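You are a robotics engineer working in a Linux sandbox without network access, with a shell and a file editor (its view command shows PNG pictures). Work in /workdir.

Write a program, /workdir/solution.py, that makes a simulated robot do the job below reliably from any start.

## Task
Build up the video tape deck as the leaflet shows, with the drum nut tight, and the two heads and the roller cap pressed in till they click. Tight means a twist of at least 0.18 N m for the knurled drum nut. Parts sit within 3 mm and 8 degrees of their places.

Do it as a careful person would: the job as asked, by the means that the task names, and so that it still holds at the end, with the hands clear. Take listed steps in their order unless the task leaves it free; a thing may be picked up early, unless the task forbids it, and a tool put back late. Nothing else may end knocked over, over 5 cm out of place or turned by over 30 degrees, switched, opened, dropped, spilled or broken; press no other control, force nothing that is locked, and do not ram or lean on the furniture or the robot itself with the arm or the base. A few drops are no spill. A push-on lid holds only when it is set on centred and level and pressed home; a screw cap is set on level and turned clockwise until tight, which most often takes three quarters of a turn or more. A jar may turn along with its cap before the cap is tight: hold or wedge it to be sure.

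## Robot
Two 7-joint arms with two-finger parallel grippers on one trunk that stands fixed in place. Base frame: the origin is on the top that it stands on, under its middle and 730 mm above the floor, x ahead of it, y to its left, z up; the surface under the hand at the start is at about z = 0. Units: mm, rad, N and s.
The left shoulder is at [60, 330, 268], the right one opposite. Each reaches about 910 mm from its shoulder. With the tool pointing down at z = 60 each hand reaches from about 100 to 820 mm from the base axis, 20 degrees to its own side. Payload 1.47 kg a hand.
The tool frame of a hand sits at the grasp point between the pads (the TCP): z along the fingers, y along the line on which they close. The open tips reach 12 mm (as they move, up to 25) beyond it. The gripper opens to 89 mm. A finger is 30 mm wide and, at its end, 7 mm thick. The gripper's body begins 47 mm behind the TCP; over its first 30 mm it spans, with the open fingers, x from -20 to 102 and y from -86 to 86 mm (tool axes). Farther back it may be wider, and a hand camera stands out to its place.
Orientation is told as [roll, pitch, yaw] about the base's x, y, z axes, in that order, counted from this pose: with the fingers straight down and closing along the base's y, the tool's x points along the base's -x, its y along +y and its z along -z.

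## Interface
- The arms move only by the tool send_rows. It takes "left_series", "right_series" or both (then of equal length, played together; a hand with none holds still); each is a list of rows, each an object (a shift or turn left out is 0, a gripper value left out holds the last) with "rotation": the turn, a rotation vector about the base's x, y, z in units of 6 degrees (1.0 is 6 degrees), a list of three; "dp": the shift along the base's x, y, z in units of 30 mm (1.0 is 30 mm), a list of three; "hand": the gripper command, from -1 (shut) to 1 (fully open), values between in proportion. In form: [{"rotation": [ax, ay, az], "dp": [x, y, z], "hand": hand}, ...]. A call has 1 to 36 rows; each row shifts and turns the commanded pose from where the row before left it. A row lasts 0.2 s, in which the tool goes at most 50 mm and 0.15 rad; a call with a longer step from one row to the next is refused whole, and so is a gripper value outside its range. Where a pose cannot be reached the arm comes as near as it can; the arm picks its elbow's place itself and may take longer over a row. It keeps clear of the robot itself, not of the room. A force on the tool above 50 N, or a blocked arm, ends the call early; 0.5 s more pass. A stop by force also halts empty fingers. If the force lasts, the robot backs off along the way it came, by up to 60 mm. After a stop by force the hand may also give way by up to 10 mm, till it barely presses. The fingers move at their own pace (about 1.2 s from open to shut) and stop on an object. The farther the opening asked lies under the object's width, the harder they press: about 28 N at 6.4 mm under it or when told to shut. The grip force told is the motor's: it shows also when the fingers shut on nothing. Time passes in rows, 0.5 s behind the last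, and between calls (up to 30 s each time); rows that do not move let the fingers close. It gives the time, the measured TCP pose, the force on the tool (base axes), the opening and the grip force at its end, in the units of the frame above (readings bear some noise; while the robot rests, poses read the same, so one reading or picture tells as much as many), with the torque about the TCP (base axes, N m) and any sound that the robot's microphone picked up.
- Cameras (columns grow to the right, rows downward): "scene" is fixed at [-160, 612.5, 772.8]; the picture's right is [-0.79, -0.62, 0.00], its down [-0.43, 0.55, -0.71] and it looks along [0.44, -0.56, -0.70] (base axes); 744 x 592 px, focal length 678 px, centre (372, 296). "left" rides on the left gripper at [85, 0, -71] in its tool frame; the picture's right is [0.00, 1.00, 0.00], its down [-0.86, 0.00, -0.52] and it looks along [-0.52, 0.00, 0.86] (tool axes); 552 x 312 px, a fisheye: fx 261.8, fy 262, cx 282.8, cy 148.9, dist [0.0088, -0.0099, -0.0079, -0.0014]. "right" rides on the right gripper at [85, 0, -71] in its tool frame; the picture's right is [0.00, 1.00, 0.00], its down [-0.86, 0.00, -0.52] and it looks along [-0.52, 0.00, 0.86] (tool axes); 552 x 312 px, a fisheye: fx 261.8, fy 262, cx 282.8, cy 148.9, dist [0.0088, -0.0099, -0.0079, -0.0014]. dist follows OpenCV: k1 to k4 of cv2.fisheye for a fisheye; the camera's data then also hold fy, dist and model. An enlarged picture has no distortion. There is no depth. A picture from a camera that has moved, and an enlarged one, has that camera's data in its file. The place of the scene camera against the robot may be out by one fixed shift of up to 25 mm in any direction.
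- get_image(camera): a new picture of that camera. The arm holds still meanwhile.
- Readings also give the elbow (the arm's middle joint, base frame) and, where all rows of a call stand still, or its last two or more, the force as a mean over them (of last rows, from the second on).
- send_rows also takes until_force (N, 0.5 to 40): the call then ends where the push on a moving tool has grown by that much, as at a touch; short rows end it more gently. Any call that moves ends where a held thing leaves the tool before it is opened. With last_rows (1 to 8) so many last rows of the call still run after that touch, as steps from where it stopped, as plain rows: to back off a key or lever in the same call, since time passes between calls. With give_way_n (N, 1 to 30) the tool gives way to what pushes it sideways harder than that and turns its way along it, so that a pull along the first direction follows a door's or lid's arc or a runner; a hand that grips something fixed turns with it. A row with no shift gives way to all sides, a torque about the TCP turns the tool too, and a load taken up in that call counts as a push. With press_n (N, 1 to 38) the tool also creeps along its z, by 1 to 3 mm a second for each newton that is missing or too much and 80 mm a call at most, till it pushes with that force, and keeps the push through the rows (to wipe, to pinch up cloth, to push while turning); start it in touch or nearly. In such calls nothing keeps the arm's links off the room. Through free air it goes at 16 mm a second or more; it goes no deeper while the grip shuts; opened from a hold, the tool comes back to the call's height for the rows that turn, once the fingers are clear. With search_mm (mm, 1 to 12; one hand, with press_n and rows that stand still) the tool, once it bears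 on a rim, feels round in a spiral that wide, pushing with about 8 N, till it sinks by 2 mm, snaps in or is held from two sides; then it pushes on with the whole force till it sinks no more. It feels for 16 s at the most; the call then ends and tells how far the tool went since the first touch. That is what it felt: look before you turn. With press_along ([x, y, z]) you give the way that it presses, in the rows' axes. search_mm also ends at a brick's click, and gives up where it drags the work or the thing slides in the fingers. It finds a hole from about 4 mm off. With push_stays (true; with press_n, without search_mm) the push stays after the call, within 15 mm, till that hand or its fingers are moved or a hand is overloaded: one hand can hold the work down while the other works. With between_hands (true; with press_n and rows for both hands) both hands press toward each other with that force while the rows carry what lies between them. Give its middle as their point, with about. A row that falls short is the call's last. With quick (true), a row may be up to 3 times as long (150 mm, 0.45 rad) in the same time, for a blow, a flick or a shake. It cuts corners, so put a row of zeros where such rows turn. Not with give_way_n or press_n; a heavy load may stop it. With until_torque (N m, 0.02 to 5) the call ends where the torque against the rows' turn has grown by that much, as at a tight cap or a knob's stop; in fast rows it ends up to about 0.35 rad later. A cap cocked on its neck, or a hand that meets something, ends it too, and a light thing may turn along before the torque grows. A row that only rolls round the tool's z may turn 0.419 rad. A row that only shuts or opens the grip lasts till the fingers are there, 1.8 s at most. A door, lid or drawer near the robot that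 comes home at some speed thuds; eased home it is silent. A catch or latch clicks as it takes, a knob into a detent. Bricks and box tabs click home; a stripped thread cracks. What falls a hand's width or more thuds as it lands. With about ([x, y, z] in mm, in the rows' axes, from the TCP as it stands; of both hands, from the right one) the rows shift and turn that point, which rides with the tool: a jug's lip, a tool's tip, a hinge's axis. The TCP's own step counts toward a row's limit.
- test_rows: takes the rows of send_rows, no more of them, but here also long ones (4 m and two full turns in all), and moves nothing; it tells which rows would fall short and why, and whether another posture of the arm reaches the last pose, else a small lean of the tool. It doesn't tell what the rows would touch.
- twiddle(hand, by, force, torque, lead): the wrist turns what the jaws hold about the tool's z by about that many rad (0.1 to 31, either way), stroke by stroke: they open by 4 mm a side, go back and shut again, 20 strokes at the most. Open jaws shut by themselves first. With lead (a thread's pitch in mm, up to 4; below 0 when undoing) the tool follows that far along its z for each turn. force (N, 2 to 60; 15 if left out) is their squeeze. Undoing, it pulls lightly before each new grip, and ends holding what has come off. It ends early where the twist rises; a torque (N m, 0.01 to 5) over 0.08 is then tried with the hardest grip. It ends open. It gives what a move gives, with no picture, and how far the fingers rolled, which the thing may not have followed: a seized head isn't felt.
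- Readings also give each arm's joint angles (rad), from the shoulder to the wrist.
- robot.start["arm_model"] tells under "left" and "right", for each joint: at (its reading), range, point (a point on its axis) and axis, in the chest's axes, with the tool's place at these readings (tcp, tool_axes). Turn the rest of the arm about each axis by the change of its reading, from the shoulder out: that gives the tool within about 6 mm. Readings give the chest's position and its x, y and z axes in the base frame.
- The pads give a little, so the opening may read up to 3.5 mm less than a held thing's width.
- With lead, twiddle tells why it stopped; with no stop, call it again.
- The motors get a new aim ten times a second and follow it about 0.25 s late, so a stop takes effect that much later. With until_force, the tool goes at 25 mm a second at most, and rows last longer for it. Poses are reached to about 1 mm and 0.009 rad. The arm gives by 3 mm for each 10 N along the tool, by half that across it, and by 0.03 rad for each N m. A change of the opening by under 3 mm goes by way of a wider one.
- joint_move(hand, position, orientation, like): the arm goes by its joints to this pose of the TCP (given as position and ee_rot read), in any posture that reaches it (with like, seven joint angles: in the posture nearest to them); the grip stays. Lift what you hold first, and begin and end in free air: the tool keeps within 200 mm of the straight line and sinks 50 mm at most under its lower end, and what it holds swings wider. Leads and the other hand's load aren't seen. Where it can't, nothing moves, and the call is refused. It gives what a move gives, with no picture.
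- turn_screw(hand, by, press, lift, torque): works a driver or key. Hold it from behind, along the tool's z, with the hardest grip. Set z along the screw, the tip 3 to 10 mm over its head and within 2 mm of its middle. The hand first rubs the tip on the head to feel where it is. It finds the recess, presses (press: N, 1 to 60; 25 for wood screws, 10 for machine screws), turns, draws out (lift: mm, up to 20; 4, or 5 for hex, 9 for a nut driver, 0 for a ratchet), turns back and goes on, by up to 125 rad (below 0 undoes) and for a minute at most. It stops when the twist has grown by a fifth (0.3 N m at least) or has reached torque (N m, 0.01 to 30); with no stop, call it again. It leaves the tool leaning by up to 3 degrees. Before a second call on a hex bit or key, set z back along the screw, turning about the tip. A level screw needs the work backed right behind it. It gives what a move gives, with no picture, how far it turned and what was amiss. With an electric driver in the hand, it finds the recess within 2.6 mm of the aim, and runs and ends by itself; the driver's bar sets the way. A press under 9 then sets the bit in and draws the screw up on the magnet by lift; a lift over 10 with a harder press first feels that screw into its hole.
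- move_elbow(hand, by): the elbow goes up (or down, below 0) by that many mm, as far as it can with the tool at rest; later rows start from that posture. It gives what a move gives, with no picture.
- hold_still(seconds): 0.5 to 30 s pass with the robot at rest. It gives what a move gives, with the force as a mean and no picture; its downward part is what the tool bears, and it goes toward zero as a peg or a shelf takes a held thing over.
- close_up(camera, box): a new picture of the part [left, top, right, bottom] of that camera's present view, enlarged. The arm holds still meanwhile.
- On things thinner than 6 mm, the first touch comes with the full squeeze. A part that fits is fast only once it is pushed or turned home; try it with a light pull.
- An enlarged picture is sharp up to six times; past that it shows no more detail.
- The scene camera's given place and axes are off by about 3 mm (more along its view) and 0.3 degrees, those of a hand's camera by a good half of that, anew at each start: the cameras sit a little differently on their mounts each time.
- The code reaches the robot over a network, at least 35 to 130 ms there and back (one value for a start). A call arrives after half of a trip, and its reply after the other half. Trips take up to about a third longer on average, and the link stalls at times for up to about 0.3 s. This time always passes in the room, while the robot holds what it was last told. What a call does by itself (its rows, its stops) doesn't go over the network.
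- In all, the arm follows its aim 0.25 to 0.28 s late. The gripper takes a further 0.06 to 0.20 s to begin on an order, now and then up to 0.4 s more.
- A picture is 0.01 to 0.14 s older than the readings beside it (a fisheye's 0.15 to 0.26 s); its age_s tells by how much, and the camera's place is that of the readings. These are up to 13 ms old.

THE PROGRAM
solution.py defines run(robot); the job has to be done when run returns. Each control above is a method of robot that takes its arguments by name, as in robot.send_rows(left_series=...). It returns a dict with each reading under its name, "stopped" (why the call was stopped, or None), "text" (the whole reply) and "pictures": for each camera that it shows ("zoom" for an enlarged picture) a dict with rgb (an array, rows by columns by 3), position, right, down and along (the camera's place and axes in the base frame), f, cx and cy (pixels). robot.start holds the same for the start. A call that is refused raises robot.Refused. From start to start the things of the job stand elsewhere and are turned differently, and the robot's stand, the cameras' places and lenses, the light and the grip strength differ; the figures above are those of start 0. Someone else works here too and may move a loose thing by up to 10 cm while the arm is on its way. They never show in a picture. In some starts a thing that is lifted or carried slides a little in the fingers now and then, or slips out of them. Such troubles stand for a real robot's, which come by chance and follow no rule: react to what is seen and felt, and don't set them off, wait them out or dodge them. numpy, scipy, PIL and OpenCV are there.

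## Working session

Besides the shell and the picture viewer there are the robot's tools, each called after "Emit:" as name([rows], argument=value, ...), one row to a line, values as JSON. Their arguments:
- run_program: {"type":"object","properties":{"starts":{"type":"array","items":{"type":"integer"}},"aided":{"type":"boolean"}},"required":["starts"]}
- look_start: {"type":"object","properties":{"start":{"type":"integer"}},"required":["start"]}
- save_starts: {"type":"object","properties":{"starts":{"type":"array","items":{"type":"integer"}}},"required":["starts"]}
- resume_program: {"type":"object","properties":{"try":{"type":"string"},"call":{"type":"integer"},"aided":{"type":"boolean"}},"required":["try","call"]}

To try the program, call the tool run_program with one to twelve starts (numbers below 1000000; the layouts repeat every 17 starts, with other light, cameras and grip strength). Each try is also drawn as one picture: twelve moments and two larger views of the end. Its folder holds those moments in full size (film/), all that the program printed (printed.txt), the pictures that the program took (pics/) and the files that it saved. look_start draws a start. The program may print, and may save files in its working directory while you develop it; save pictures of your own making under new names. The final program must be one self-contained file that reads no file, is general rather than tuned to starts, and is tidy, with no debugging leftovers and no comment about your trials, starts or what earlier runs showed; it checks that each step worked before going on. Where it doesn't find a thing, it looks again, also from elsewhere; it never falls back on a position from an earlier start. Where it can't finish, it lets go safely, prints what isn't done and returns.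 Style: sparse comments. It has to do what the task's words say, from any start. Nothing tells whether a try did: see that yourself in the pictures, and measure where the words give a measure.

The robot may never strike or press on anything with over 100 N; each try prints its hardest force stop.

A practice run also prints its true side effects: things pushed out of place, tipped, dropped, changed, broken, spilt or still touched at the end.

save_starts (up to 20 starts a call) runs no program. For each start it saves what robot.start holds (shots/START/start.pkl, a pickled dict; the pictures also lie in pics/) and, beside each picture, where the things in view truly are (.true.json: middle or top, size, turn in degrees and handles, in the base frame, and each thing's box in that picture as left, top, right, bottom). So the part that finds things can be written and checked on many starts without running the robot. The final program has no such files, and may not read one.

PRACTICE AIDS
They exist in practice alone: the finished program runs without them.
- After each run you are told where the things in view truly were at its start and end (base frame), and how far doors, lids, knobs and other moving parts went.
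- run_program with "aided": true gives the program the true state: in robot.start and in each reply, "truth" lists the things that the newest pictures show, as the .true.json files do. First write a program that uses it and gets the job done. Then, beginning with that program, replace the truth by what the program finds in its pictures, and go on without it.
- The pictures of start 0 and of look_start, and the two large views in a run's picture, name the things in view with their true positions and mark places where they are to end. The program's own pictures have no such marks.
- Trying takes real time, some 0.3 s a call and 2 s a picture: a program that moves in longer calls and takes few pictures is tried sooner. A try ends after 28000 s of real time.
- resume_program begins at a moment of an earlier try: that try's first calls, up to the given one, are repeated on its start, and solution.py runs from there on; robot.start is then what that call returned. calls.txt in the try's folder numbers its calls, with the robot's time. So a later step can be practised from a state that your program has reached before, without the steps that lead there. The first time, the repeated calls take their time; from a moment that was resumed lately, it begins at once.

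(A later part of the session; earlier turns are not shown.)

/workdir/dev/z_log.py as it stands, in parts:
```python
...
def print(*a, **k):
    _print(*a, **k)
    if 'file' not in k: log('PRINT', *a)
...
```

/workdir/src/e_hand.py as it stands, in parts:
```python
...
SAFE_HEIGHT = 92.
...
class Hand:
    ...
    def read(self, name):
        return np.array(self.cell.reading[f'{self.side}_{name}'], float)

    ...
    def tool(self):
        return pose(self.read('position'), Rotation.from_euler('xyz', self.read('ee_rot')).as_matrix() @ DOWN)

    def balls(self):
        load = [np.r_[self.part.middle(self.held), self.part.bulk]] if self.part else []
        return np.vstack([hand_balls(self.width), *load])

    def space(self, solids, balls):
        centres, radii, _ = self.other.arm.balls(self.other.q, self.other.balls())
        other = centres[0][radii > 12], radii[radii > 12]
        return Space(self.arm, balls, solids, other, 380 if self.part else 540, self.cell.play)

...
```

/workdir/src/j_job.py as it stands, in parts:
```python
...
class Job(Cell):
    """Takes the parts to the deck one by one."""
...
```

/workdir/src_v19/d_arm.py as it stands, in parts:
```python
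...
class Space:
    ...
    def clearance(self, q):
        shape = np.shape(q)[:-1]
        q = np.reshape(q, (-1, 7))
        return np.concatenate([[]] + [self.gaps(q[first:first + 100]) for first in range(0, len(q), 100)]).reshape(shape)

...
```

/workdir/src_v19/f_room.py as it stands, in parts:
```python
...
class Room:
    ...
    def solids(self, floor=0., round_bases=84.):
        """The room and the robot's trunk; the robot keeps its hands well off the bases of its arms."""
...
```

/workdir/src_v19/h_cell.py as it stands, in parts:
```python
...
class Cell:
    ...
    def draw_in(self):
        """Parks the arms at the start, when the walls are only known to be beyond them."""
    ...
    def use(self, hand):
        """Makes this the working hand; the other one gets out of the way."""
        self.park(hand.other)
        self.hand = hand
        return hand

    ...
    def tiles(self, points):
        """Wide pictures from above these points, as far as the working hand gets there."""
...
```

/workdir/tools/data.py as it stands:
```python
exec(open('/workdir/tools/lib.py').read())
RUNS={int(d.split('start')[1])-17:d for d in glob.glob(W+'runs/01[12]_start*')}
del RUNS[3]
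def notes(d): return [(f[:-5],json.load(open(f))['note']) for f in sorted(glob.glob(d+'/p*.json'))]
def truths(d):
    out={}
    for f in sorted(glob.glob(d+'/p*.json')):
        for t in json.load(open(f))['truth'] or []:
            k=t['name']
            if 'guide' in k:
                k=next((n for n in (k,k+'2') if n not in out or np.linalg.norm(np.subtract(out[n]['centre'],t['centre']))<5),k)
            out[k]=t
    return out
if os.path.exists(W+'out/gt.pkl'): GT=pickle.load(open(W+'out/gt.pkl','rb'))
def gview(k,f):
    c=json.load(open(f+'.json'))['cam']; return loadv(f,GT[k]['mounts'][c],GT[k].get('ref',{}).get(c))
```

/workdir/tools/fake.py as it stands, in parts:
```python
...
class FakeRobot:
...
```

```bash
cd /workdir; cat src/d_arm.py
```

```text
# ---------------------------------------------------------------- the arms' geometry

UPPER, FORE, WRIST = np.array([52.5, 0, 293]), np.array([-77.5, 0, 342.5]), np.array([-76, 0, 246.8])
FLIP = np.diag([-1., -1., 1.])
LINKS = [  # link, two ends and radius of each capsule of the right arm; the left is its mirror image
    (0, (0, 0, -220), (0, 0, -100), 52), (0, (0, -20, -50), (0, -25, 0), 50), (0, (0, 10, 0), (0, 40, 0), 52),
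    (1, (0, 85, 0), (0, 85, 100), 50), (1, (0, 40, 120), (0, 0, 135), 50),
    (2, (0, 0, 180), (30, 0, 260), 48), (2, (52, 20, 293), (52, -45, 293), 48),
    (3, (0, -87, 0), (-70, -85, 60), 48), (3, (-77, -40, 70), (-77, 0, 75), 48), (3, (-77, 0, 110), (-77, 0, 185), 47),
    (4, (0, -25, -130), (0, -62, -85), 34), (4, (0, -62, -55), (0, -55, 0), 39),
    (5, (0, -20, 0), (0, 18, 0), 42), (5, (-35, 10, -12), (-76, 0, -36), 41), (5, (-76, 0, 0), (-76, 0, 70), 40)]
LINK_PLAY = np.array([0, 6, 18, 18, 10, 6, 0])  # the robot picks its elbow's place itself


def balls_along(a, b, radius, gap):
    a, b = np.array(a, float), np.array(b, float)
    centres = np.linspace(a, b, int(np.ceil(np.linalg.norm(b - a) / gap)) + 1)
    return np.c_[centres, np.full(len(centres), radius)]


def hand_balls(width):
    """Balls (x, y, z, radius in tool axes) that cover the hand at this opening."""
    tip, half = tip_reach(width), width / 2
    balls = [balls_along((0, 0, -165), (0, 0, -140), 41, 25), balls_along((0, -16, -115), (0, 16, -115), 35, 32),
             balls_along((0, -24, -88), (0, 24, -88), 30, 24), balls_along((0, -30, -66), (0, 30, -66), 24, 20),
             balls_along((70, 0, -88), (40, 0, -120), 13, 16), [[87, 0, -72, 25]]]
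    for s in (-1, 1):
        balls.append([[-41, s * 6, -91, 16], [-41, s * 6, -106, 16], [0, s * 42, -161, 15]])
        balls.append(balls_along((-12, s * (half + 3.5), tip - 3), (12, s * (half + 3.5), tip - 3), 4, 6))
        for z in (14, 26, 38):
            balls.append(balls_along((-9, s * (half + 7), tip - z), (9, s * (half + 7), tip - z), 7.5, 9))
        balls.append(balls_along((0, s * (half + 10), tip - 55), (0, s * (half + 25), tip - 77), 19, 28))
        balls.append([[0, s * (half + 13), tip - 92, 17]])
    return np.vstack(balls)


class Solids:
    """Boxes and upright cylinders that the arms have to keep clear of."""

    def __init__(self):
        self.boxes, self.cylinders = [], []

    def add_box(self, low, high, T=np.eye(4)):
        low, high = np.array(low, float), np.array(high, float)
        self.boxes.append((inverse(T @ pose((low + high) / 2)), (high - low) / 2))

    def add_cylinder(self, x, y, radius, top):
        self.cylinders.append((x, y, radius, top))

    def add_shape(self, shape, T):
        for x, y, r, z0, z1 in shape.rounds[shape.rounds[:, 4] - shape.rounds[:, 3] > 1]:
            if lean(T) < .03:
                top = apply(T, [x, y, z1])
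                self.add_cylinder(top[0], top[1], r, top[2])
            else:
                self.add_box((x - r, y - r, z0), (x + r, y + r, z1), T)
        for low, high in shape.blocks[np.ptp(shape.blocks, axis=1).min(1) > .5]:
            self.add_box(low, high, T)

    def distance(self, points):
        flat = points.reshape(-1, 3)
        best = np.full(len(flat), 200.)
        low = np.flatnonzero(flat[:, 2] < 180)
        near = flat[low]
        for T, half in self.boxes:
            among = slice(None) if half.max() > 160 or half[2] > 30 else low
            d = abs(apply(T, flat[among])) - half
            outside = np.maximum(d, 0)
            inside = np.minimum(np.maximum(np.maximum(d[:, 0], d[:, 1]), d[:, 2]), 0)
            best[among] = np.minimum(best[among], np.sqrt(np.einsum('ij,ij->i', outside, outside)) + inside)
        for x, y, radius, top in self.cylinders:
            a, b = np.hypot(near[:, 0] - x, near[:, 1] - y) - radius, near[:, 2] - top
            best[low] = np.minimum(best[low], np.where((a > 0) & (b > 0), np.hypot(a, b), np.maximum(a, b)))
        return best.reshape(points.shape[:-1])

    def hides(self, eye, points):
        return (self.distance(points + np.linspace(0, .7, 12)[:, None, None] * (eye - points)) < 0).any(0)


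class Arm:
    """Kinematics and shape of one arm."""

    def __init__(self, side, start):
        model = start['arm_model'][side]
        self.side = side
        self.shoulder = np.array(model['point'][0]) + start['chest position']
        self.mirror = round(model['axis'][0][2])
        self.sign = np.array([self.mirror, 1.] * 4)[:7]
        self.low, self.high = np.array(model['range']).T
        self.links = [np.vstack([balls_along(a, b, r, 42) for k, a, b, r in LINKS if k == link])
                      * [1, self.mirror, 1, 1] for link in range(6)]

    def frames(self, q):
        q = np.atleast_2d(q) * self.sign
        R = [rot_z(q[:, 0])]
        for j in range(1, 7):
            R.append(R[-1] @ (rot_y if j % 2 else rot_z)(q[:, j]))
        R[6] = R[6] @ FLIP
        shoulder = np.tile(self.shoulder, (len(q), 1))
        elbow = shoulder + R[2] @ UPPER
        wrist = elbow + R[3] @ FORE
        return R, [shoulder, shoulder, shoulder, elbow, wrist, wrist, wrist + R[5] @ WRIST]

    def tool(self, q):
        R, t = self.frames(q)
        return pose(t[6][0], R[6][0])

    def postures(self, poses, steps=72):
        """All postures that reach these tool poses, sampled over the last joint, and which pose each is for."""
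        poses = np.asarray(poses)
        index = np.repeat(np.arange(len(poses)), steps)
        q7 = np.tile(np.linspace(-2.85, 2.85, steps), len(poses))
        R6 = (poses[:, :3, :3] @ FLIP)[index] @ rot_z(-q7)
        d = poses[index, :3, 3] - R6 @ WRIST - self.shoulder
        a, b = np.linalg.norm(UPPER), np.linalg.norm(FORE)
        bend = ((d * d).sum(1) - a * a - b * b) / (2 * a * b)
        q4 = np.arctan2(UPPER[0], UPPER[2]) - np.arctan2(FORE[0], FORE[2]) + np.arccos(bend.clip(-1, 1))
        v4, v6 = rot_y(-q4) @ UPPER + FORE, np.einsum('nji,nj->ni', R6, d)
        k = v4[:, 2] / np.hypot(v6[:, 0], v6[:, 2])
        ok = (abs(bend) < .99) & (abs(k) < 1)
        index, q4, q7, R6, v4, v6, k = (v[ok] for v in (index, q4, q7, R6, v4, v6, k))
        found, owner = [], []
        for s6 in (1, -1):
            q6 = wrap(s6 * np.arccos(k) - np.arctan2(v6[:, 0], v6[:, 2]))
            u = np.einsum('nij,nj->ni', rot_y(q6), v6)
            q5 = wrap(np.arctan2(0, v4[:, 0]) - np.arctan2(u[:, 1], u[:, 0]))
            M = R6 @ rot_y(-q6) @ rot_z(-q5) @ rot_y(-q4)
            for s in (1, -1):
                q = np.stack([np.arctan2(s * M[:, 1, 2], s * M[:, 0, 2]), s * np.arccos(M[:, 2, 2].clip(-1, 1)),
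                              np.arctan2(s * M[:, 2, 1], -s * M[:, 2, 0]), q4, q5, q6, q7], 1) * self.sign
                keep = self.room_to_limits(q) > .12
                found.append(q[keep])
                owner.append(index[keep])
        return np.concatenate(found), np.concatenate(owner)

    def room_to_limits(self, q):
        return np.minimum(q - self.low, self.high - q).min(-1)

    def strain(self, q):
        """A cost that grows near the joints' limits, in twisted postures and where the arm steers badly."""
        room = self.room_to_limits(q)
        stiff = np.maximum(.35 - abs(q[..., 1]), 0) + np.maximum(.35 - abs(np.sin(q[..., 5])), 0)
        twisted = np.maximum(abs(q[..., :4]) - [2.3, 1.05, 2.1, 2.5], 0) @ [2, 4, 4, 3]
        return np.where(room > .1, 5 * np.maximum(.45 - room, 0) + 2 * stiff + twisted, np.inf)

    def follow(self, q, goals, steps=8):
        """The postures along straight tool moves from q to goals, as the robot's least-motion rule gives them."""
        q, goals = np.array(q, ndmin=2), np.array(goals, ndmin=3)
        R, t = self.frames(q)
        p0, R0 = t[6], R[6]
        twist = turn_vector(goals[:, :3, :3] @ R0.transpose(0, 2, 1))
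        trail = []
        for share in np.r_[1:steps + 1, steps] / steps:
            aim = turn(twist * share) @ R0
            error = np.c_[(p0 + (goals[:, :3, 3] - p0) * share - t[6]) / 1000, turn_vector(aim @ R[6].transpose(0, 2, 1))]
            axes = np.stack([R[j][:, :, 1 if j % 2 else 2] * self.sign[j] for j in range(7)], 1)
            J = np.concatenate([np.cross(axes, t[6][:, None] - np.stack(t, 1)) / 1000, axes], 2)
            q = q + (J @ np.linalg.solve(J.transpose(0, 2, 1) @ J + 1e-5 * np.eye(6), error[..., None]))[..., 0]
            R, t = self.frames(q)
            trail.append(q)
        return np.stack(trail, 1), np.linalg.norm(t[6] - goals[:, :3, 3], axis=1)

    def balls(self, q, hand):
        """Centres (posture, ball, 3), radii and link numbers of the balls that cover arm and hand."""
        R, t = self.frames(q)
        shapes = self.links + [hand]
        centres = [s[:, :3] @ R[j].transpose(0, 2, 1) + t[j][:, None] for j, s in enumerate(shapes)]
        return (np.concatenate(centres, 1), np.concatenate([s[:, 3] for s in shapes]),
                np.repeat(np.arange(7), [len(s) for s in shapes]))


def ball_gap(a, ra, b, rb):
    """Least gap, for each posture, between two sets of balls."""
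    square = (a * a).sum(-1)[..., :, None] + (b * b).sum(-1)[..., None, :] - 2 * a @ np.swapaxes(b, -1, -2)
    return (np.sqrt(np.maximum(square, 0)) - ra[:, None] - rb).min((-1, -2))


class Space:
    """Where one arm, with its hand and load, may go among the solids and the other arm."""

    def __init__(self, arm, hand, solids, other, ceiling, play):
        self.arm, self.hand, self.solids, self.other, self.ceiling, self.play = arm, hand, solids, other, ceiling, play

    def clearance(self, q):
        shape = np.shape(q)[:-1]
        q = np.reshape(q, (-1, 7))
        return np.concatenate([[]] + [self.gaps(q[first:first + 100]) for first in range(0, len(q), 100)]).reshape(shape)

    def gaps(self, q):
        c, r, link = self.arm.balls(q, self.hand)
        moving = link > 0
        gap = (self.solids.distance(c[:, moving]) - r[moving] - self.play * LINK_PLAY[link[moving]]).min(1)
        bulky = (r > 12) | (np.arange(len(r)) % 4 == 0)
        gap = np.minimum(gap, ball_gap(c[:, moving & bulky], r[moving & bulky], *self.other) - 25)
        for first, second, slack in ((link < 2, link > 3, 8), (link < 4, link == 6, 8), (link < 1, link == 3, 0),
                                     (link < 1, link == 6, 16 + 15 * self.play), (link == 4, (link == 6) & (r < 35), 0)):
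            gap = np.minimum(gap, ball_gap(c[:, first], r[first], c[:, second & bulky], r[second & bulky]) - slack)
        return gap

    def out_of_bounds(self, q):
        """How far the tool is above or behind the space in front of the robot."""
        tcp = self.arm.frames(q)[1][6]
        return np.maximum(np.maximum(tcp[:, 2] - self.ceiling, 100 - tcp[:, 0]), 0)

    def passable(self, a, b, margin):
        """Whether the straight joint move from a to b is clear."""
        q = np.linspace(a, b, int(abs(b - a).max() / .05) + 3)
        out = self.out_of_bounds(q)
        if out.max() > max(out[0], out[-1]) + 40 or len(q) > 12 and self.clearance(q[3:-3:5]).min() < min(margin, 0):
            return False
        gap = self.clearance(q)
        way = np.linspace(0, abs(b - a).max(), len(q))
        needed = np.minimum(margin, np.minimum(gap[0] - 2 + 20 * way, gap[-1] - 2 + 20 * way[::-1]))
        return bool((gap >= needed).all())

    def lifted(self, q):
        """The postures near q in which the tool is a little higher, and a little nearer to the front's middle."""
        T = self.arm.tool(q)
        inward = unit(np.array([380, self.arm.shoulder[1] * .6, T[2, 3]]) - T[:3, 3])
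        goals = [shifted(T, UP * up + inward * aside) for up, aside in ((70, 0), (70, 70), (160, 40), (0, 90))]
        return list(self.arm.follow([q] * len(goals), goals)[0][:, -1])

    def route(self, start, goal, rounds, seed=0, margin=15):
        """Postures after start, joined by clear joint moves, that end at goal; none if no way is found."""
        if self.passable(start, goal, margin):
            return self.legs(start, goal)
        rng = np.random.default_rng(seed)
        trees = [[[start]], [[goal]]]
        aims = [self.lifted((start + goal) / 2) + self.lifted(start), self.lifted(goal)]
        for attempt in range(rounds):
            side = attempt % 2
            mine, theirs = trees[side], trees[1 - side]
            spread = min(.15 + attempt / 300, 1)
            q = aims[side].pop(0) if aims[side] else start + (goal - start) * rng.random() + rng.normal(size=7) * spread
            branch = min(mine, key=lambda path: np.linalg.norm(path[-1] - q))
            if self.arm.strain(q) > 2.5 or self.out_of_bounds(q)[0] or self.clearance(q) < margin:
                continue
            if self.passable(branch[-1], q, margin):
                mine.append(branch + [q])
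                for far in sorted(theirs, key=lambda path: np.linalg.norm(path[-1] - q))[:3]:
                    if self.passable(q, far[-1], margin):
                        path = mine[-1] + far[::-1]
                        return self.shorten(path[::-1] if side else path, margin)
        return []

    def shorten(self, path, margin):
        kept, i = [], 0
        while i < len(path) - 1:
            j = next(j for j in range(len(path) - 1, i, -1) if j == i + 1 or self.passable(path[i], path[j], margin))
            kept += self.legs(path[i], path[j])
            i = j
        return kept

    def legs(self, a, b):
        """The joint move from a to b, cut into pieces on which the tool keeps near a straight line."""
        tcp = self.arm.frames(np.linspace(a, b, 17))[1][6]
        share = ((tcp - tcp[0]) @ unit(tcp[-1] - tcp[0])).clip(0, np.linalg.norm(tcp[-1] - tcp[0]))
        astray = np.linalg.norm(tcp - tcp[0] - share[:, None] * unit(tcp[-1] - tcp[0]), axis=1)
        if astray.max() < 130 and tcp[:, 2].min() > min(tcp[0, 2], tcp[-1, 2]) - 30:
            return [b]
        return self.legs(a, (a + b) / 2) + self.legs((a + b) / 2, b)
```

```bash
cd /workdir; grep -A14 ">> press_on" runs/020_start106/log.txt | cut -c1-200 | sed -n '1,16p;60,92p'; grep -h -E "^   (push|in )|>> place" runs/019_start9[4567]/log.txt | cut -c1-40 | tr '\n' '|' | sed 's/>> place/\n/g; s/  */ /g; s/height//g' | sort | cut -c1-200
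```

```text
>> press_on sound head
  #133 265s send_rows left_series=2 -> [361.8, -25.1, 133.7] F[0.5, -0.1, 0.3] M[0.03, -0.02, 0.0] w0.0 g22 
  #134 267s joint_move hand=left position=[442.32, -175.11, 195.07] -> [442.0, -175.4, 195.6] F[0.3, -0.3, 0.4] M[-0.01, 0.0, 0.0] w0.0 g23 
  #135 269s joint_move hand=left position=[474.0, -25.2, 130.0] -> [473.6, -25.1, 130.1] F[0.2, 0.6, -0.3] M[0.0, 0.02, 0.02] w0.0 g23 
  #136 271s send_rows left_series=8 until_force=5 -> [475.4, -24.9, 94.0] F[1.1, -0.3, -0.1] M[0.03, -0.01, 0.0] w0.0 g23 
  #137 273s send_rows left_series=8 press_n=3 press_along=[0, 0, -1] -> [475.3, -25.2, 88.4] F[-0.4, -0.2, 2.4] M[-0.03, 0.0, -0.01] w0.0 g22 
  #138 275s send_rows left_series=6 press_n=10 press_along=[0, 0, -1] -> [475.6, -25.3, 88.3] F[-3.9, 2.5, 9.0] M[0.15, 0.11, 0.0] w0.0 g22 
  #139 277s send_rows left_series=6 press_n=16 press_along=[0, 0, -1] -> [475.7, -25.3, 88.2] F[-4.6, 4.5, 14.4] M[0.22, 0.16, -0.01] w0.0 g22 
  #140 278s send_rows left_series=6 press_n=24 press_along=[0, 0, -1] -> [475.8, -25.4, 88.2] F[-9.6, 7.4, 24.9] M[0.31, 0.27, 0.0] w0.0 g22 
  #141 280s send_rows left_series=6 press_n=32 press_along=[0, 0, -1] -> [476.1, -25.5, 88.2] F[-12.3, 9.7, 31.7] M[0.43, 0.4, -0.01] w0.0 g22 
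  #142 281s send_rows left_series=1 -> [476.6, -25.5, 88.2] F[-8.6, 5.0, 23.1] M[0.26, 0.21, -0.01] w0.0 g23 
  #143 284s send_rows left_series=2 -> [476.9, -24.8, 88.1] F[-0.1, 0.5, 0.6] M[0.0, -0.04, 0.01] w59.8 g0 
  #144 286s send_rows left_series=8 until_force=12 -> [475.5, -25.1, 113.5] F[0.0, -0.5, -0.7] M[0.0, -0.02, 0.02] w59.8 g0 
  #146 p029 left
   seat [-0.09, -0.06, 1.1, 0.21, 1.55, 0.34] share 0.60 edges 1.28
>> press_on sound head
>> inspect lower drum
--
>> press_on roller cap
  #728 1244s send_rows right_series=2 -> [419.5, 18.8, 151.8] F[0.2, -0.4, 0.1] M[-0.01, 0.02, 0.03] w0.3 g23 
  #729 1247s joint_move hand=right position=[475.54, -78.66, 200.0] -> [475.3, -79.2, 199.3] F[-0.4, -0.7, 0.0] M[0.0, -0.01, 0.0] w0.3 g23 
  #730 1248s joint_move hand=right position=[475.54, -78.66, 130.0] -> [476.0, -78.6, 130.0] F[0.0, 0.1, -0.7] M[0.0, 0.02, -0.02] w0.3 g23 
  #731 1250s send_rows right_series=6 until_force=5 -> [475.1, -77.2, 101.9] F[-0.3, -0.8, 0.6] M[-0.01, 0.0, -0.01] w0.3 g23 
  #732 1252s send_rows right_series=8 press_n=3 press_along=[0, 0, -1] -> [475.4, -77.2, 97.7] F[-0.4, -0.6, 2.2] M[-0.05, -0.01, 0.01] w0.3 g22 
  #733 1253s send_rows right_series=6 press_n=10 press_along=[0, 0, -1] -> [475.9, -77.2, 97.5] F[-3.2, -1.7, 9.6] M[-0.06, 0.11, 0.02] w0.3 g22 
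  #734 1255s send_rows right_series=6 press_n=16 press_along=[0, 0, -1] -> [476.2, -77.0, 97.5] F[-3.3, -3.3, 15.5] M[-0.12, 0.12, 0.0] w0.3 g22 
  #735 1257s send_rows right_series=6 press_n=24 press_along=[0, 0, -1] -> [476.7, -76.9, 97.4] F[-6.8, -4.1, 24.7] M[-0.14, 0.21, 0.02] w0.3 g22 
  #736 1259s send_rows right_series=6 press_n=32 press_along=[0, 0, -1] -> [477.7, -76.6, 97.5] F[-9.0, -4.2, 31.1] M[-0.23, 0.29, -0.02] w0.3 g22 
  #737 1259s send_rows right_series=1 -> [477.8, -76.4, 97.7] F[-4.6, -0.7, 19.8] M[-0.05, 0.13, 0.04] w0.3 g22 
  #738 1262s send_rows right_series=2 -> [476.9, -76.4, 97.5] F[-0.5, -0.2, 0.5] M[0.0, -0.02, 0.02] w59.9 g0 
  #739 1264s send_rows right_series=6 until_force=12 -> [475.8, -77.3, 118.2] F[0.5, -0.3, -1.0] M[0.0, 0.02, -0.03] w59.9 g0 
  #741 p078 right
   seat [0.15, 0.32, 1.75, -0.41, -0.44, 0.0] share 0.76 edges 1.02
>> press_on roller cap
  #742 1267s send_rows right_series=2 -> [475.7, -77.3, 118.0] F[1.6, -0.7, 0.1] M[0.0, 0.01, 0.0] w0.0 g22 
  #743 1268s joint_move hand=right position=[475.54, -78.66, 130.0] -> [475.1, -78.9, 130.5] F[0.1, 0.4, -0.4] M[0.02, -0.01, 0.01] w0.0 g23 
  #744 1270s send_rows right_series=6 until_force=5 -> [476.2, -79.1, 102.6] F[0.1, -0.9, 0.1] M[0.0, -0.01, 0.02] w0.0 g23 
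  #745 1272s send_rows right_series=8 press_n=3 press_along=[0, 0, -1] -> [476.4, -79.2, 97.8] F[-0.8, 0.1, 2.0] M[0.01, 0.02, -0.04] w0.0 g22 
  #746 1274s send_rows right_series=6 press_n=10 press_along=[0, 0, -1] -> [476.8, -79.1, 97.6] F[-3.4, -2.8, 11.0] M[-0.03, 0.08, 0.0] w0.0 g22 
  #747 1276s send_rows right_series=6 press_n=16 press_along=[0, 0, -1] -> [477.4, -78.6, 97.6] F[-4.1, -3.2, 15.5] M[-0.05, 0.13, 0.0] w0.0 g22 
  #748 1277s send_rows right_series=6 press_n=24 press_along=[0, 0, -1] -> [478.4, -79.0, 97.4] F[-5.9, -3.7, 24.6] M[-0.11, 0.15, 0.01] w0.0 g22 
  #749 1279s send_rows right_series=6 press_n=32 press_along=[0, 0, -1] -> [478.9, -78.8, 97.4] F[-7.3, -5.4, 30.2] M[-0.18, 0.22, 0.05] w0.0 g22 
  #750 1280s send_rows right_series=1 -> [478.7, -78.7, 97.5] F[-2.1, -1.2, 19.9] M[-0.07, 0.04, -0.03] w0.0 g22 
  #751 1282s send_rows right_series=2 -> [478.1, -79.0, 97.4] F[0.2, -0.1, 0.9] M[0.0, 0.02, 0.0] w60.3 g0 
  #752 1284s send_rows right_series=6 until_force=12 -> [476.3, -78.6, 116.5] F[-0.4, -0.1, -0.1] M[0.01, 0.05, 0.01] w60.3 g0 
  #754 p079 right
   seat [0.14, 0.27, 1.79, -0.42, -0.39, -0.0] share 0.76 edges 1.03
>> press_on roller cap
  #755 1287s send_rows right_series=2 -> [476.2, -78.6, 116.2] F[-0.1, -0.1, -0.4] M[0.0, 0.02, -0.02] w0.0 g23 

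 black reel| in (0, 0)  11.1 of 21.0 [0.33 0| push 4  3.2 False| push 7  -0.4 False|
 black reel| in (0, 0)  17.9 of 21.0 [-0.24 | push 4  8.6 False| push 7  0.4 False|
 black reel| in (0, 0)  18.7 of 21.0 [0.33 0| push 4  17.2 False| push 7  6.6 False|
 black reel| in (0, 0)  18.9 of 21.0 [0.28 0| push 4  17.4 False| push 7  0.1 False|
 clutch wheel| in (0, 0)  2.9 of 17.0 [-0.41 -| push 4  0.3 False|
 clutch wheel| in (0, 0)  3.0 of 17.0 [-0.48 | push 4  0.4 False|
 clutch wheel| in (0, 0)  5.3 of 17.0 [-0.07 | push 4  0.1 False|
 clutch wheel| in (0, 0)  6.6 of 17.0 [0.01 0.| push 4  0.2 False|
 drum nut| in (0, 0)  7.6 of 9.0 [-0.28 0|
 drum nut| in (0, 0)  7.6 of 9.0 [0.29 0.0|
 drum nut| in (0, 0)  7.7 of 9.0 [-0.03 0|
 drum nut| in (0, 0)  7.8 of 9.0 [0.1 0.2|
 drum nut| in (0, 0)  7.9 of 9.0 [-0. 0| in (0, 0)  8.1 of 9.0 [0.27 0.4| in (0.8, 0)  7.1 of 9.0 [0.1 1|
 drum nut| in (0, 0)  7.9 of 9.0 [0.08 0.3|
 erase head| in (0, 0)  6.9 of 9.5 [-0.27 -0| push 6  5.7 False| push 10  2.5 False| push 14  0.2 True|
 erase head| in (0, 0)  7.1 of 9.5 [-0.06 -0| push 6  5.5 False| push 10  2.5 False| push 14  0.2 True|
 erase head| in (0, 0)  7.2 of 9.5 [ 0.12 -0| push 6  5.1 False| push 10  2.0 False| push 14  -0.4 True|
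 erase head| in (0, 0)  7.4 of 9.5 [ 0.26 -0| push 6  5.1 False| push 10  2.4 False| push 14  -0.2 True|
 grey reel| in (0, 0)  6.0 of 21.0 [-0.58 -| push 4  0.2 False|
 grey reel| in (0, 0)  7.1 of 21.0 [0.04 0.| push 4  0.2 False|
 grey reel| in (0, 0)  8.7 of 21.0 [-0.37 -| push 4  0.2 False|
 grey reel| in (0, 0)  9.0 of 21.0 [-0.04 | push 4  1.2 False| push 7  -0.2 False|
 guide roller| in (0, 0)  19.8 of 21.0 [ 0.18 | push 4  19.7 False| push 7  19.4 False| in (0, 0)  15.4 of 21.0 [0.49 0| push 4  5.5 False| push 7  0.4 False|
 guide roller| in (0, 0)  5.4 of 21.0 [ 0.1 -| push 4  0.0 False|
 guide roller| in (0, 0)  5.6 of 21.0 [0.22 0.| push 4  0.9 False|
 guide roller| in (0, 0)  6.1 of 21.0 [-0.06 | push 4  0.3 False|
 guide roller| in (0, 0)  6.2 of 21.0 [ 0.62 -| push 4  0.5 False|
 guide roller| in (0, 0)  6.9 of 21.0 [ 0.15 -| push 4  0.4 False|
 guide roller| in (0, 0)  8.0 of 21.0 [ 0.29 -| push 4  0.7 False|
 guide roller| in (0, 0)  9.9 of 21.0 [0.01 0.| push 4  1.6 False| push 7  0.2 False|
 head drum| in (0, 0)  11.3 of 25.0 [ 0.11 | push 4  2.9 False| push 7  0.2 False|
 head drum| in (0, 0)  8.4 of 25.0 [-0.18 | push 4  0.2 False|
 head drum| in (0, 0)  8.6 of 25.0 [-0.57 -| push 4  0.1 False|
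 head drum| in (0, 0)  9.0 of 25.0 [0.24 0.| push 4  0.3 False|
 large gear| in (0, 0)  5.2 of 19.0 [0.04 0.| push 4  0.0 False|
 large gear| in (0, 0)  5.3 of 19.0 [ 0.36 -| push 4  -0.2 False|
 large gear| in (0, 0)  6.8 of 19.0 [-0.21 | push 4  0.1 False|
 large gear| in (0, 0)  8.2 of 19.0 [0.16 0.| push 4  0.0 False|
 lower drum| in (0, 0)  20.2 of 43.0 [0.57 0| push 4  10.6 False| push 7  0.1 False|
 lower drum| in (0, 0)  20.7 of 43.0 [-0.33 | push 4  11.1 False| push 7  0.2 False|
 lower drum| in (0, 0)  22.7 of 43.0 [-0.11 | push 4  13.9 False| push 7  0.1 False|
 lower drum| in (0, 0)  24.4 of 43.0 [0.18 0| push 4  16.1 False| push 7  4.0 False|
 pinch roller| in (0, 0)  11.8 of 31.0 [-0.09 | push 4  2.1 False| push 7  0.2 False|
 pinch roller| in (0, 0)  14.1 of 31.0 [-0.11 | push 4  4.0 False| push 7  0.2 False|
 pinch roller| in (0, 0)  14.6 of 31.0 [0.23 0| push 4  4.9 False| push 7  0.3 False|
 pinch roller| in (0, 0)  26.7 of 31.0 [-0.17 | push 4  19.6 False| push 7  3.6 False|
 roller cap| in (0, 0)  1.7 of 9.0 [0.38 0.3| push 6  1.6 False| push 10  0.5 True|
 roller cap| in (0, 0)  1.8 of 9.0 [0.01 0.2| push 6  1.8 False| push 10  0.7 True|
 roller cap| in (0, 0)  2.0 of 9.0 [0.77 0.2| push 6  2.0 False| push 10  0.9 True|
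 roller cap| in (0, 0)  2.1 of 9.0 [0.5 0.1]| push 6  2.0 False| push 10  0.8 True|
 small gear| in (0, 0)  15.8 of 19.0 [0.44 0| push 4  15.5 False| push 7  8.6 False|
 small gear| in (0, 0)  4.3 of 19.0 [-0.01 -| push 4  0.1 False|
 small gear| in (0, 0)  4.4 of 19.0 [0.57 0.| push 4  -0.0 False|
 small gear| in (0, 0)  6.1 of 19.0 [-0.62 -| push 4  0.5 False|
 sound head| in (0, 0)  6.3 of 9.5 [-0.07 0| push 6  5.0 False| push 10  2.2 False| push 14  -0.3 True|
 sound head| in (0, 0)  6.4 of 9.5 [-0.48 0| push 6  4.8 False| push 10  1.3 True|
 sound head| in (0, 0)  6.8 of 9.5 [-0.33 0| push 6  5.7 False| push 10  2.5 False| push 14  0.3 True|
 sound head| in (0, 0)  7.1 of 9.5 [-0.03 -0| push 6  5.6 False| push 10  4.2 False| push 14  0.5 True|
```

```bash
cd /workdir; cat tools/fake.py | head -80; cat tools/t_plan.py | head -40; ls shots | head -50 | tr '\n' ' '
```

```text
exec(open('/workdir/tools/data.py').read())
def log(*a): pass
for _f in sorted(glob.glob(W+'src/[i-z]_*.py')): exec(compile(open(_f).read(),_f,'exec'))
class FakeRobot:
    class Refused(Exception): pass
    def __init__(s,k):
        s.start=pickle.load(open(W+'shots/%d/start.pkl'%k,'rb')); s.r=dict(s.start); s.r['stopped']=None; s.moves=0
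    def joint_move(s,hand,position,orientation,like):
        s.r=dict(s.r); s.r[hand+'_position']=position; s.r[hand+'_ee_rot']=orientation; s.r[hand+'_joint angles']=like; s.moves+=1; return s.r
exec(open('/workdir/tools/fake.py').read())
for k in map(int,sys.argv[1:]):
    c=Job(FakeRobot(k)); c.draw_in(); t0=time.time()
    c.room.__dict__.update(pickle.load(open(W+'out/surv%d.pkl'%k,'rb'))[0]); line=[]
    for p,g in zip(c.parts,GT[k]['parts']): p.T=g['T']
    c.find=lambda p: c.use(c.hands_for(p.middle())[0]) and []
    def take(p,views,reach,options):
        hand,hold=c.hand,reach.hold; errand=c.errands[0]
        c.s+='%s%s%.0f%s'%('' if errand=='seat' else errand,'*'*int(np.sign(hand.arm.shoulder[1])!=np.sign(p.T[1,3])),with_toll(options,hand.toll())[0][0],'p%.0f'%(hold.pitch/DEG) if abs(hold.pitch)>.01 else '')
        i=hand.travel(options); p.T=reach.poses[i]; hand.part,hand.hold,hand.held=p,hold,inverse(hold.T); c.robot.r[hand.side+'_width']=hold.width
        c.s+='T'*(c.play<1); c.play=1.; goals,costs=goals_for(c,p,errand); q=hand.q; m=c.robot.moves
        i,_,sw=c.carry(p,goals,costs,NUT_STROKES if p.screws and errand=='seat' else (0.,)); p.T=goals[i]
        if sw==1: c.s+='short'
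        if abs(hand.q-q)[4]>2: c.s+='FLIP'
        if c.robot.moves-m>2: c.s+='m%d'%(c.robot.moves-m)
        p.moves+=1; p.fitted=errand=='seat'
    c.take=take
    for p in c.parts:
        c.s=''
        for rep in range(4):
            c.play=1.
            try: c.pick(p)
            except Trouble as e: c.s+='(%s: %s)'%(p.name,e); break
            finally: c.hand.part=None
            if p.fitted: break
            c.s+='>'
        p.fitted=True; line.append(c.s)
    print(k,' '.join(line),c.robot.moves,'%.0fs'%(time.time()-t0),flush=True)
0 1 10 11 12 13 14 15 16 2 3 4 5 6 7 8 9 
```

Emit:
save_starts(starts=[105,107,108,109,110,111,112,113,114,115,116,117,118,119,120,121,122,123,124,125])

```text
shots/105: start.pkl, pics/000_scene.true.json, pics/000_right.true.json, pics/000_left.true.json
shots/107: start.pkl, pics/000_scene.true.json, pics/000_right.true.json, pics/000_left.true.json
shots/108: start.pkl, pics/000_scene.true.json, pics/000_right.true.json, pics/000_left.true.json
shots/109: start.pkl, pics/000_scene.true.json, pics/000_right.true.json, pics/000_left.true.json
shots/110: start.pkl, pics/000_scene.true.json, pics/000_right.true.json, pics/000_left.true.json
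shots/111: start.pkl, pics/000_scene.true.json, pics/000_right.true.json, pics/000_left.true.json
shots/112: start.pkl, pics/000_scene.true.json, pics/000_right.true.json, pics/000_left.true.json
shots/113: start.pkl, pics/000_scene.true.json, pics/000_right.true.json, pics/000_left.true.json
shots/114: start.pkl, pics/000_scene.true.json, pics/000_right.true.json, pics/000_left.true.json
shots/115: start.pkl, pics/000_scene.true.json, pics/000_right.true.json, pics/000_left.true.json
shots/116: start.pkl, pics/000_scene.true.json, pics/000_right.true.json, pics/000_left.true.json
shots/117: start.pkl, pics/000_scene.true.json, pics/000_right.true.json, pics/000_left.true.json
shots/118: start.pkl, pics/000_scene.true.json, pics/000_right.true.json, pics/000_left.true.json
shots/119: start.pkl, pics/000_scene.true.json, pics/000_right.true.json, pics/000_left.true.json
shots/120: start.pkl, pics/000_scene.true.json, pics/000_right.true.json, pics/000_left.true.json
shots/121: start.pkl, pics/000_scene.true.json, pics/000_right.true.json, pics/000_left.true.json
shots/122: start.pkl, pics/000_scene.true.json, pics/000_right.true.json, pics/000_left.true.json
shots/123: start.pkl, pics/000_scene.true.json, pics/000_right.true.json, pics/000_left.true.json
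shots/124: start.pkl, pics/000_scene.true.json, pics/000_right.true.json, pics/000_left.true.json
shots/125: start.pkl, pics/000_scene.true.json, pics/000_right.true.json, pics/000_left.true.json
```

```bash
cd /workdir; cat > tools/t_park.py <<'EOF'
exec(open('/workdir/tools/fake.py').read())
np.set_printoptions(precision=2, suppress=True, linewidth=200)
for k in map(int,sys.argv[1:]):
    c=Job(FakeRobot(k)); s=c.robot.start
    pre=[(h.tool[:3,3].round(), round(float(h.space(c.room.solids(SAFE_HEIGHT),h.balls()).clearance(h.q)))) for h in c.hands]
    try: c.draw_in()
    except Trouble as e: print(k,'TROUBLE',e); continue
    post=[round(float(h.space(c.room.solids(SAFE_HEIGHT),h.balls()).clearance(h.q))) for h in c.hands]
    m=c.robot.moves; n=[]
    for h in (c.hand,c.hand.other):
        h.look=lambda t,s: 1
        side=np.sign(c.use(h).arm.shoulder[1])
        try: n.append(len(c.tiles([(x,side*y) for x,y in [(170, 350), (170, 110), (470, 110), (470, 350)]])))
        except Trouble: n.append(0)
    print(k,k%17,pre,post,m,n,c.robot.moves-m,flush=True)
EOF
nproc; echo 105 107 108 109 110 111 112 113 114 115 116 117 118 119 120 121 122 123 124 125 0 1 2 3 4 5 6 7 8 9 10 11 12 13 14 15 16 | xargs -n5 -P8 python3 tools/t_park.py 2>&1 | sort -n
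```

```text
2
0 0 [(array([378., 267., 361.]), -82), (array([456., -80., 252.]), 46)] [-62, 47] 2 [4, 4] 12
1 1 [(array([410., 215., 269.]), 20), (array([ 363., -148.,  330.]), -60)] [41, 7] 3 [4, 4] 9
2 2 [(array([381., 430., 361.]), -39), (array([463.,  12., 295.]), 47)] [68, 49] 2 [4, 4] 9
3 3 [(array([366., 283., 354.]), 7), (array([388., -50., 328.]), 32)] [41, 49] 3 [4, 4] 9
4 4 [(array([468., 321., 263.]), 41), (array([ 451., -103.,  253.]), 34)] [68, 49] 3 [4, 4] 9
5 5 [(array([394., 360., 312.]), 1), (array([389., -46., 328.]), 35)] [68, 49] 3 [4, 4] 9
6 6 [(array([364., 286., 344.]), -43), (array([386., -66., 300.]), 23)] [-2, 49] 3 [4, 4] 10
7 7 [(array([406., 346., 295.]), 16), (array([462., -35., 256.]), 48)] [68, 49] 2 [4, 4] 9
8 8 [(array([461., 322., 278.]), 40), (array([386., -65., 310.]), 23)] [68, 49] 3 [4, 4] 9
9 9 [(array([331., 323., 361.]), -57), (array([462.,  12., 252.]), 47)] [-2, 49] 2 [4, 4] 10
10 10 [(array([385., 257., 312.]), -79), (array([389., -48., 320.]), 34)] [-79, 49] 3 [4, 0] 5
11 11 [(array([429., 174., 301.]), 32), (array([ 414., -208.,  320.]), -19)] [47, 49] 3 [4, 4] 9
12 12 [(array([498., 354., 267.]), 7), (array([390., -34., 319.]), 41)] [68, 49] 3 [4, 4] 9
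13 13 [(array([438., 418., 317.]), -42), (array([387., -62., 302.]), 26)] [68, 49] 3 [4, 4] 9
14 14 [(array([393., 245., 321.]), -10), (array([ 452., -101.,  281.]), 33)] [28, 49] 3 [4, 4] 9
15 15 [(array([348., 305., 362.]), -78), (array([462., -33., 322.]), 48)] [-62, 49] 2 [4, 4] 12
16 16 [(array([334., 204., 355.]), -45), (array([388., -54., 350.]), 31)] [-2, 49] 3 [4, 4] 10
105 3 [(array([381., 262., 342.]), -81), (array([385., -72., 314.]), 16)] [-79, 49] 3 [4, 0] 5
107 5 [(array([394., 386., 286.]), -25), (array([463.,  -6., 347.]), 47)] [68, 49] 2 [4, 4] 9
108 6 [(array([443., 351., 292.]), 10), (array([462., -15., 328.]), 48)] [65, 49] 2 [4, 4] 9
109 7 [(array([376., 269., 349.]), -32), (array([389., -46., 301.]), 35)] [-2, 49] 3 [4, 4] 10
110 8 [(array([345., 185., 352.]), -42), (array([385., -73., 346.]), 18)] [-2, 49] 3 [4, 4] 10
111 9 [(array([418., 465., 361.]), -51), (array([462.,  30., 256.]), 47)] [40, 49] 2 [4, 4] 9
112 10 [(array([449., 423., 337.]), -39), (array([383., -82., 289.]), 8)] [68, 49] 3 [4, 4] 9
113 11 [(array([431., 168., 256.]), 36), (array([ 413., -208.,  303.]), -19)] [47, 49] 3 [4, 4] 9
114 12 [(array([483., 415., 286.]), -54), (array([457., -73., 259.]), 48)] [68, 47] 2 [4, 4] 9
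115 13 [(array([473., 359., 289.]), 3), (array([383., -80., 316.]), 10)] [68, 49] 3 [4, 4] 9
116 14 [(array([404., 225., 315.]), -11), (array([ 432., -165.,  254.]), -61)] [28, 7] 3 [4, 4] 9
117 15 [(array([414., 328., 276.]), -77), (array([ 451., -106.,  273.]), 31)] [-62, 49] 3 [4, 4] 12
118 16 [(array([396., 307., 347.]), -83), (array([458., -65., 257.]), 49)] [-79, 47] 2 [4, 0] 5
119 0 [(array([431., 326., 267.]), -37), (array([385., -72., 351.]), 20)] [-2, 49] 3 [4, 4] 10
120 1 [(array([335., 202., 360.]), -44), (array([ 378., -103.,  350.]), -8)] [-2, 49] 3 [4, 4] 10
121 2 [(array([349., 304., 331.]), -53), (array([522., -12., 262.]), 28)] [-2, 49] 2 [4, 4] 10
122 3 [(array([548., 362., 258.]), -47), (array([387., -59., 278.]), 30)] [-2, 49] 4 [4, 4] 10
123 4 [(array([387., 325., 310.]), -56), (array([389., -44., 302.]), 36)] [-30, 49] 3 [4, 4] 10
124 5 [(array([377., 378., 296.]), -17), (array([458., -67., 264.]), 49)] [68, 47] 2 [4, 4] 9
125 6 [(array([367., 282., 349.]), -63), (array([390., -37., 317.]), 40)] [-30, 46] 2 [4, 4] 10
```

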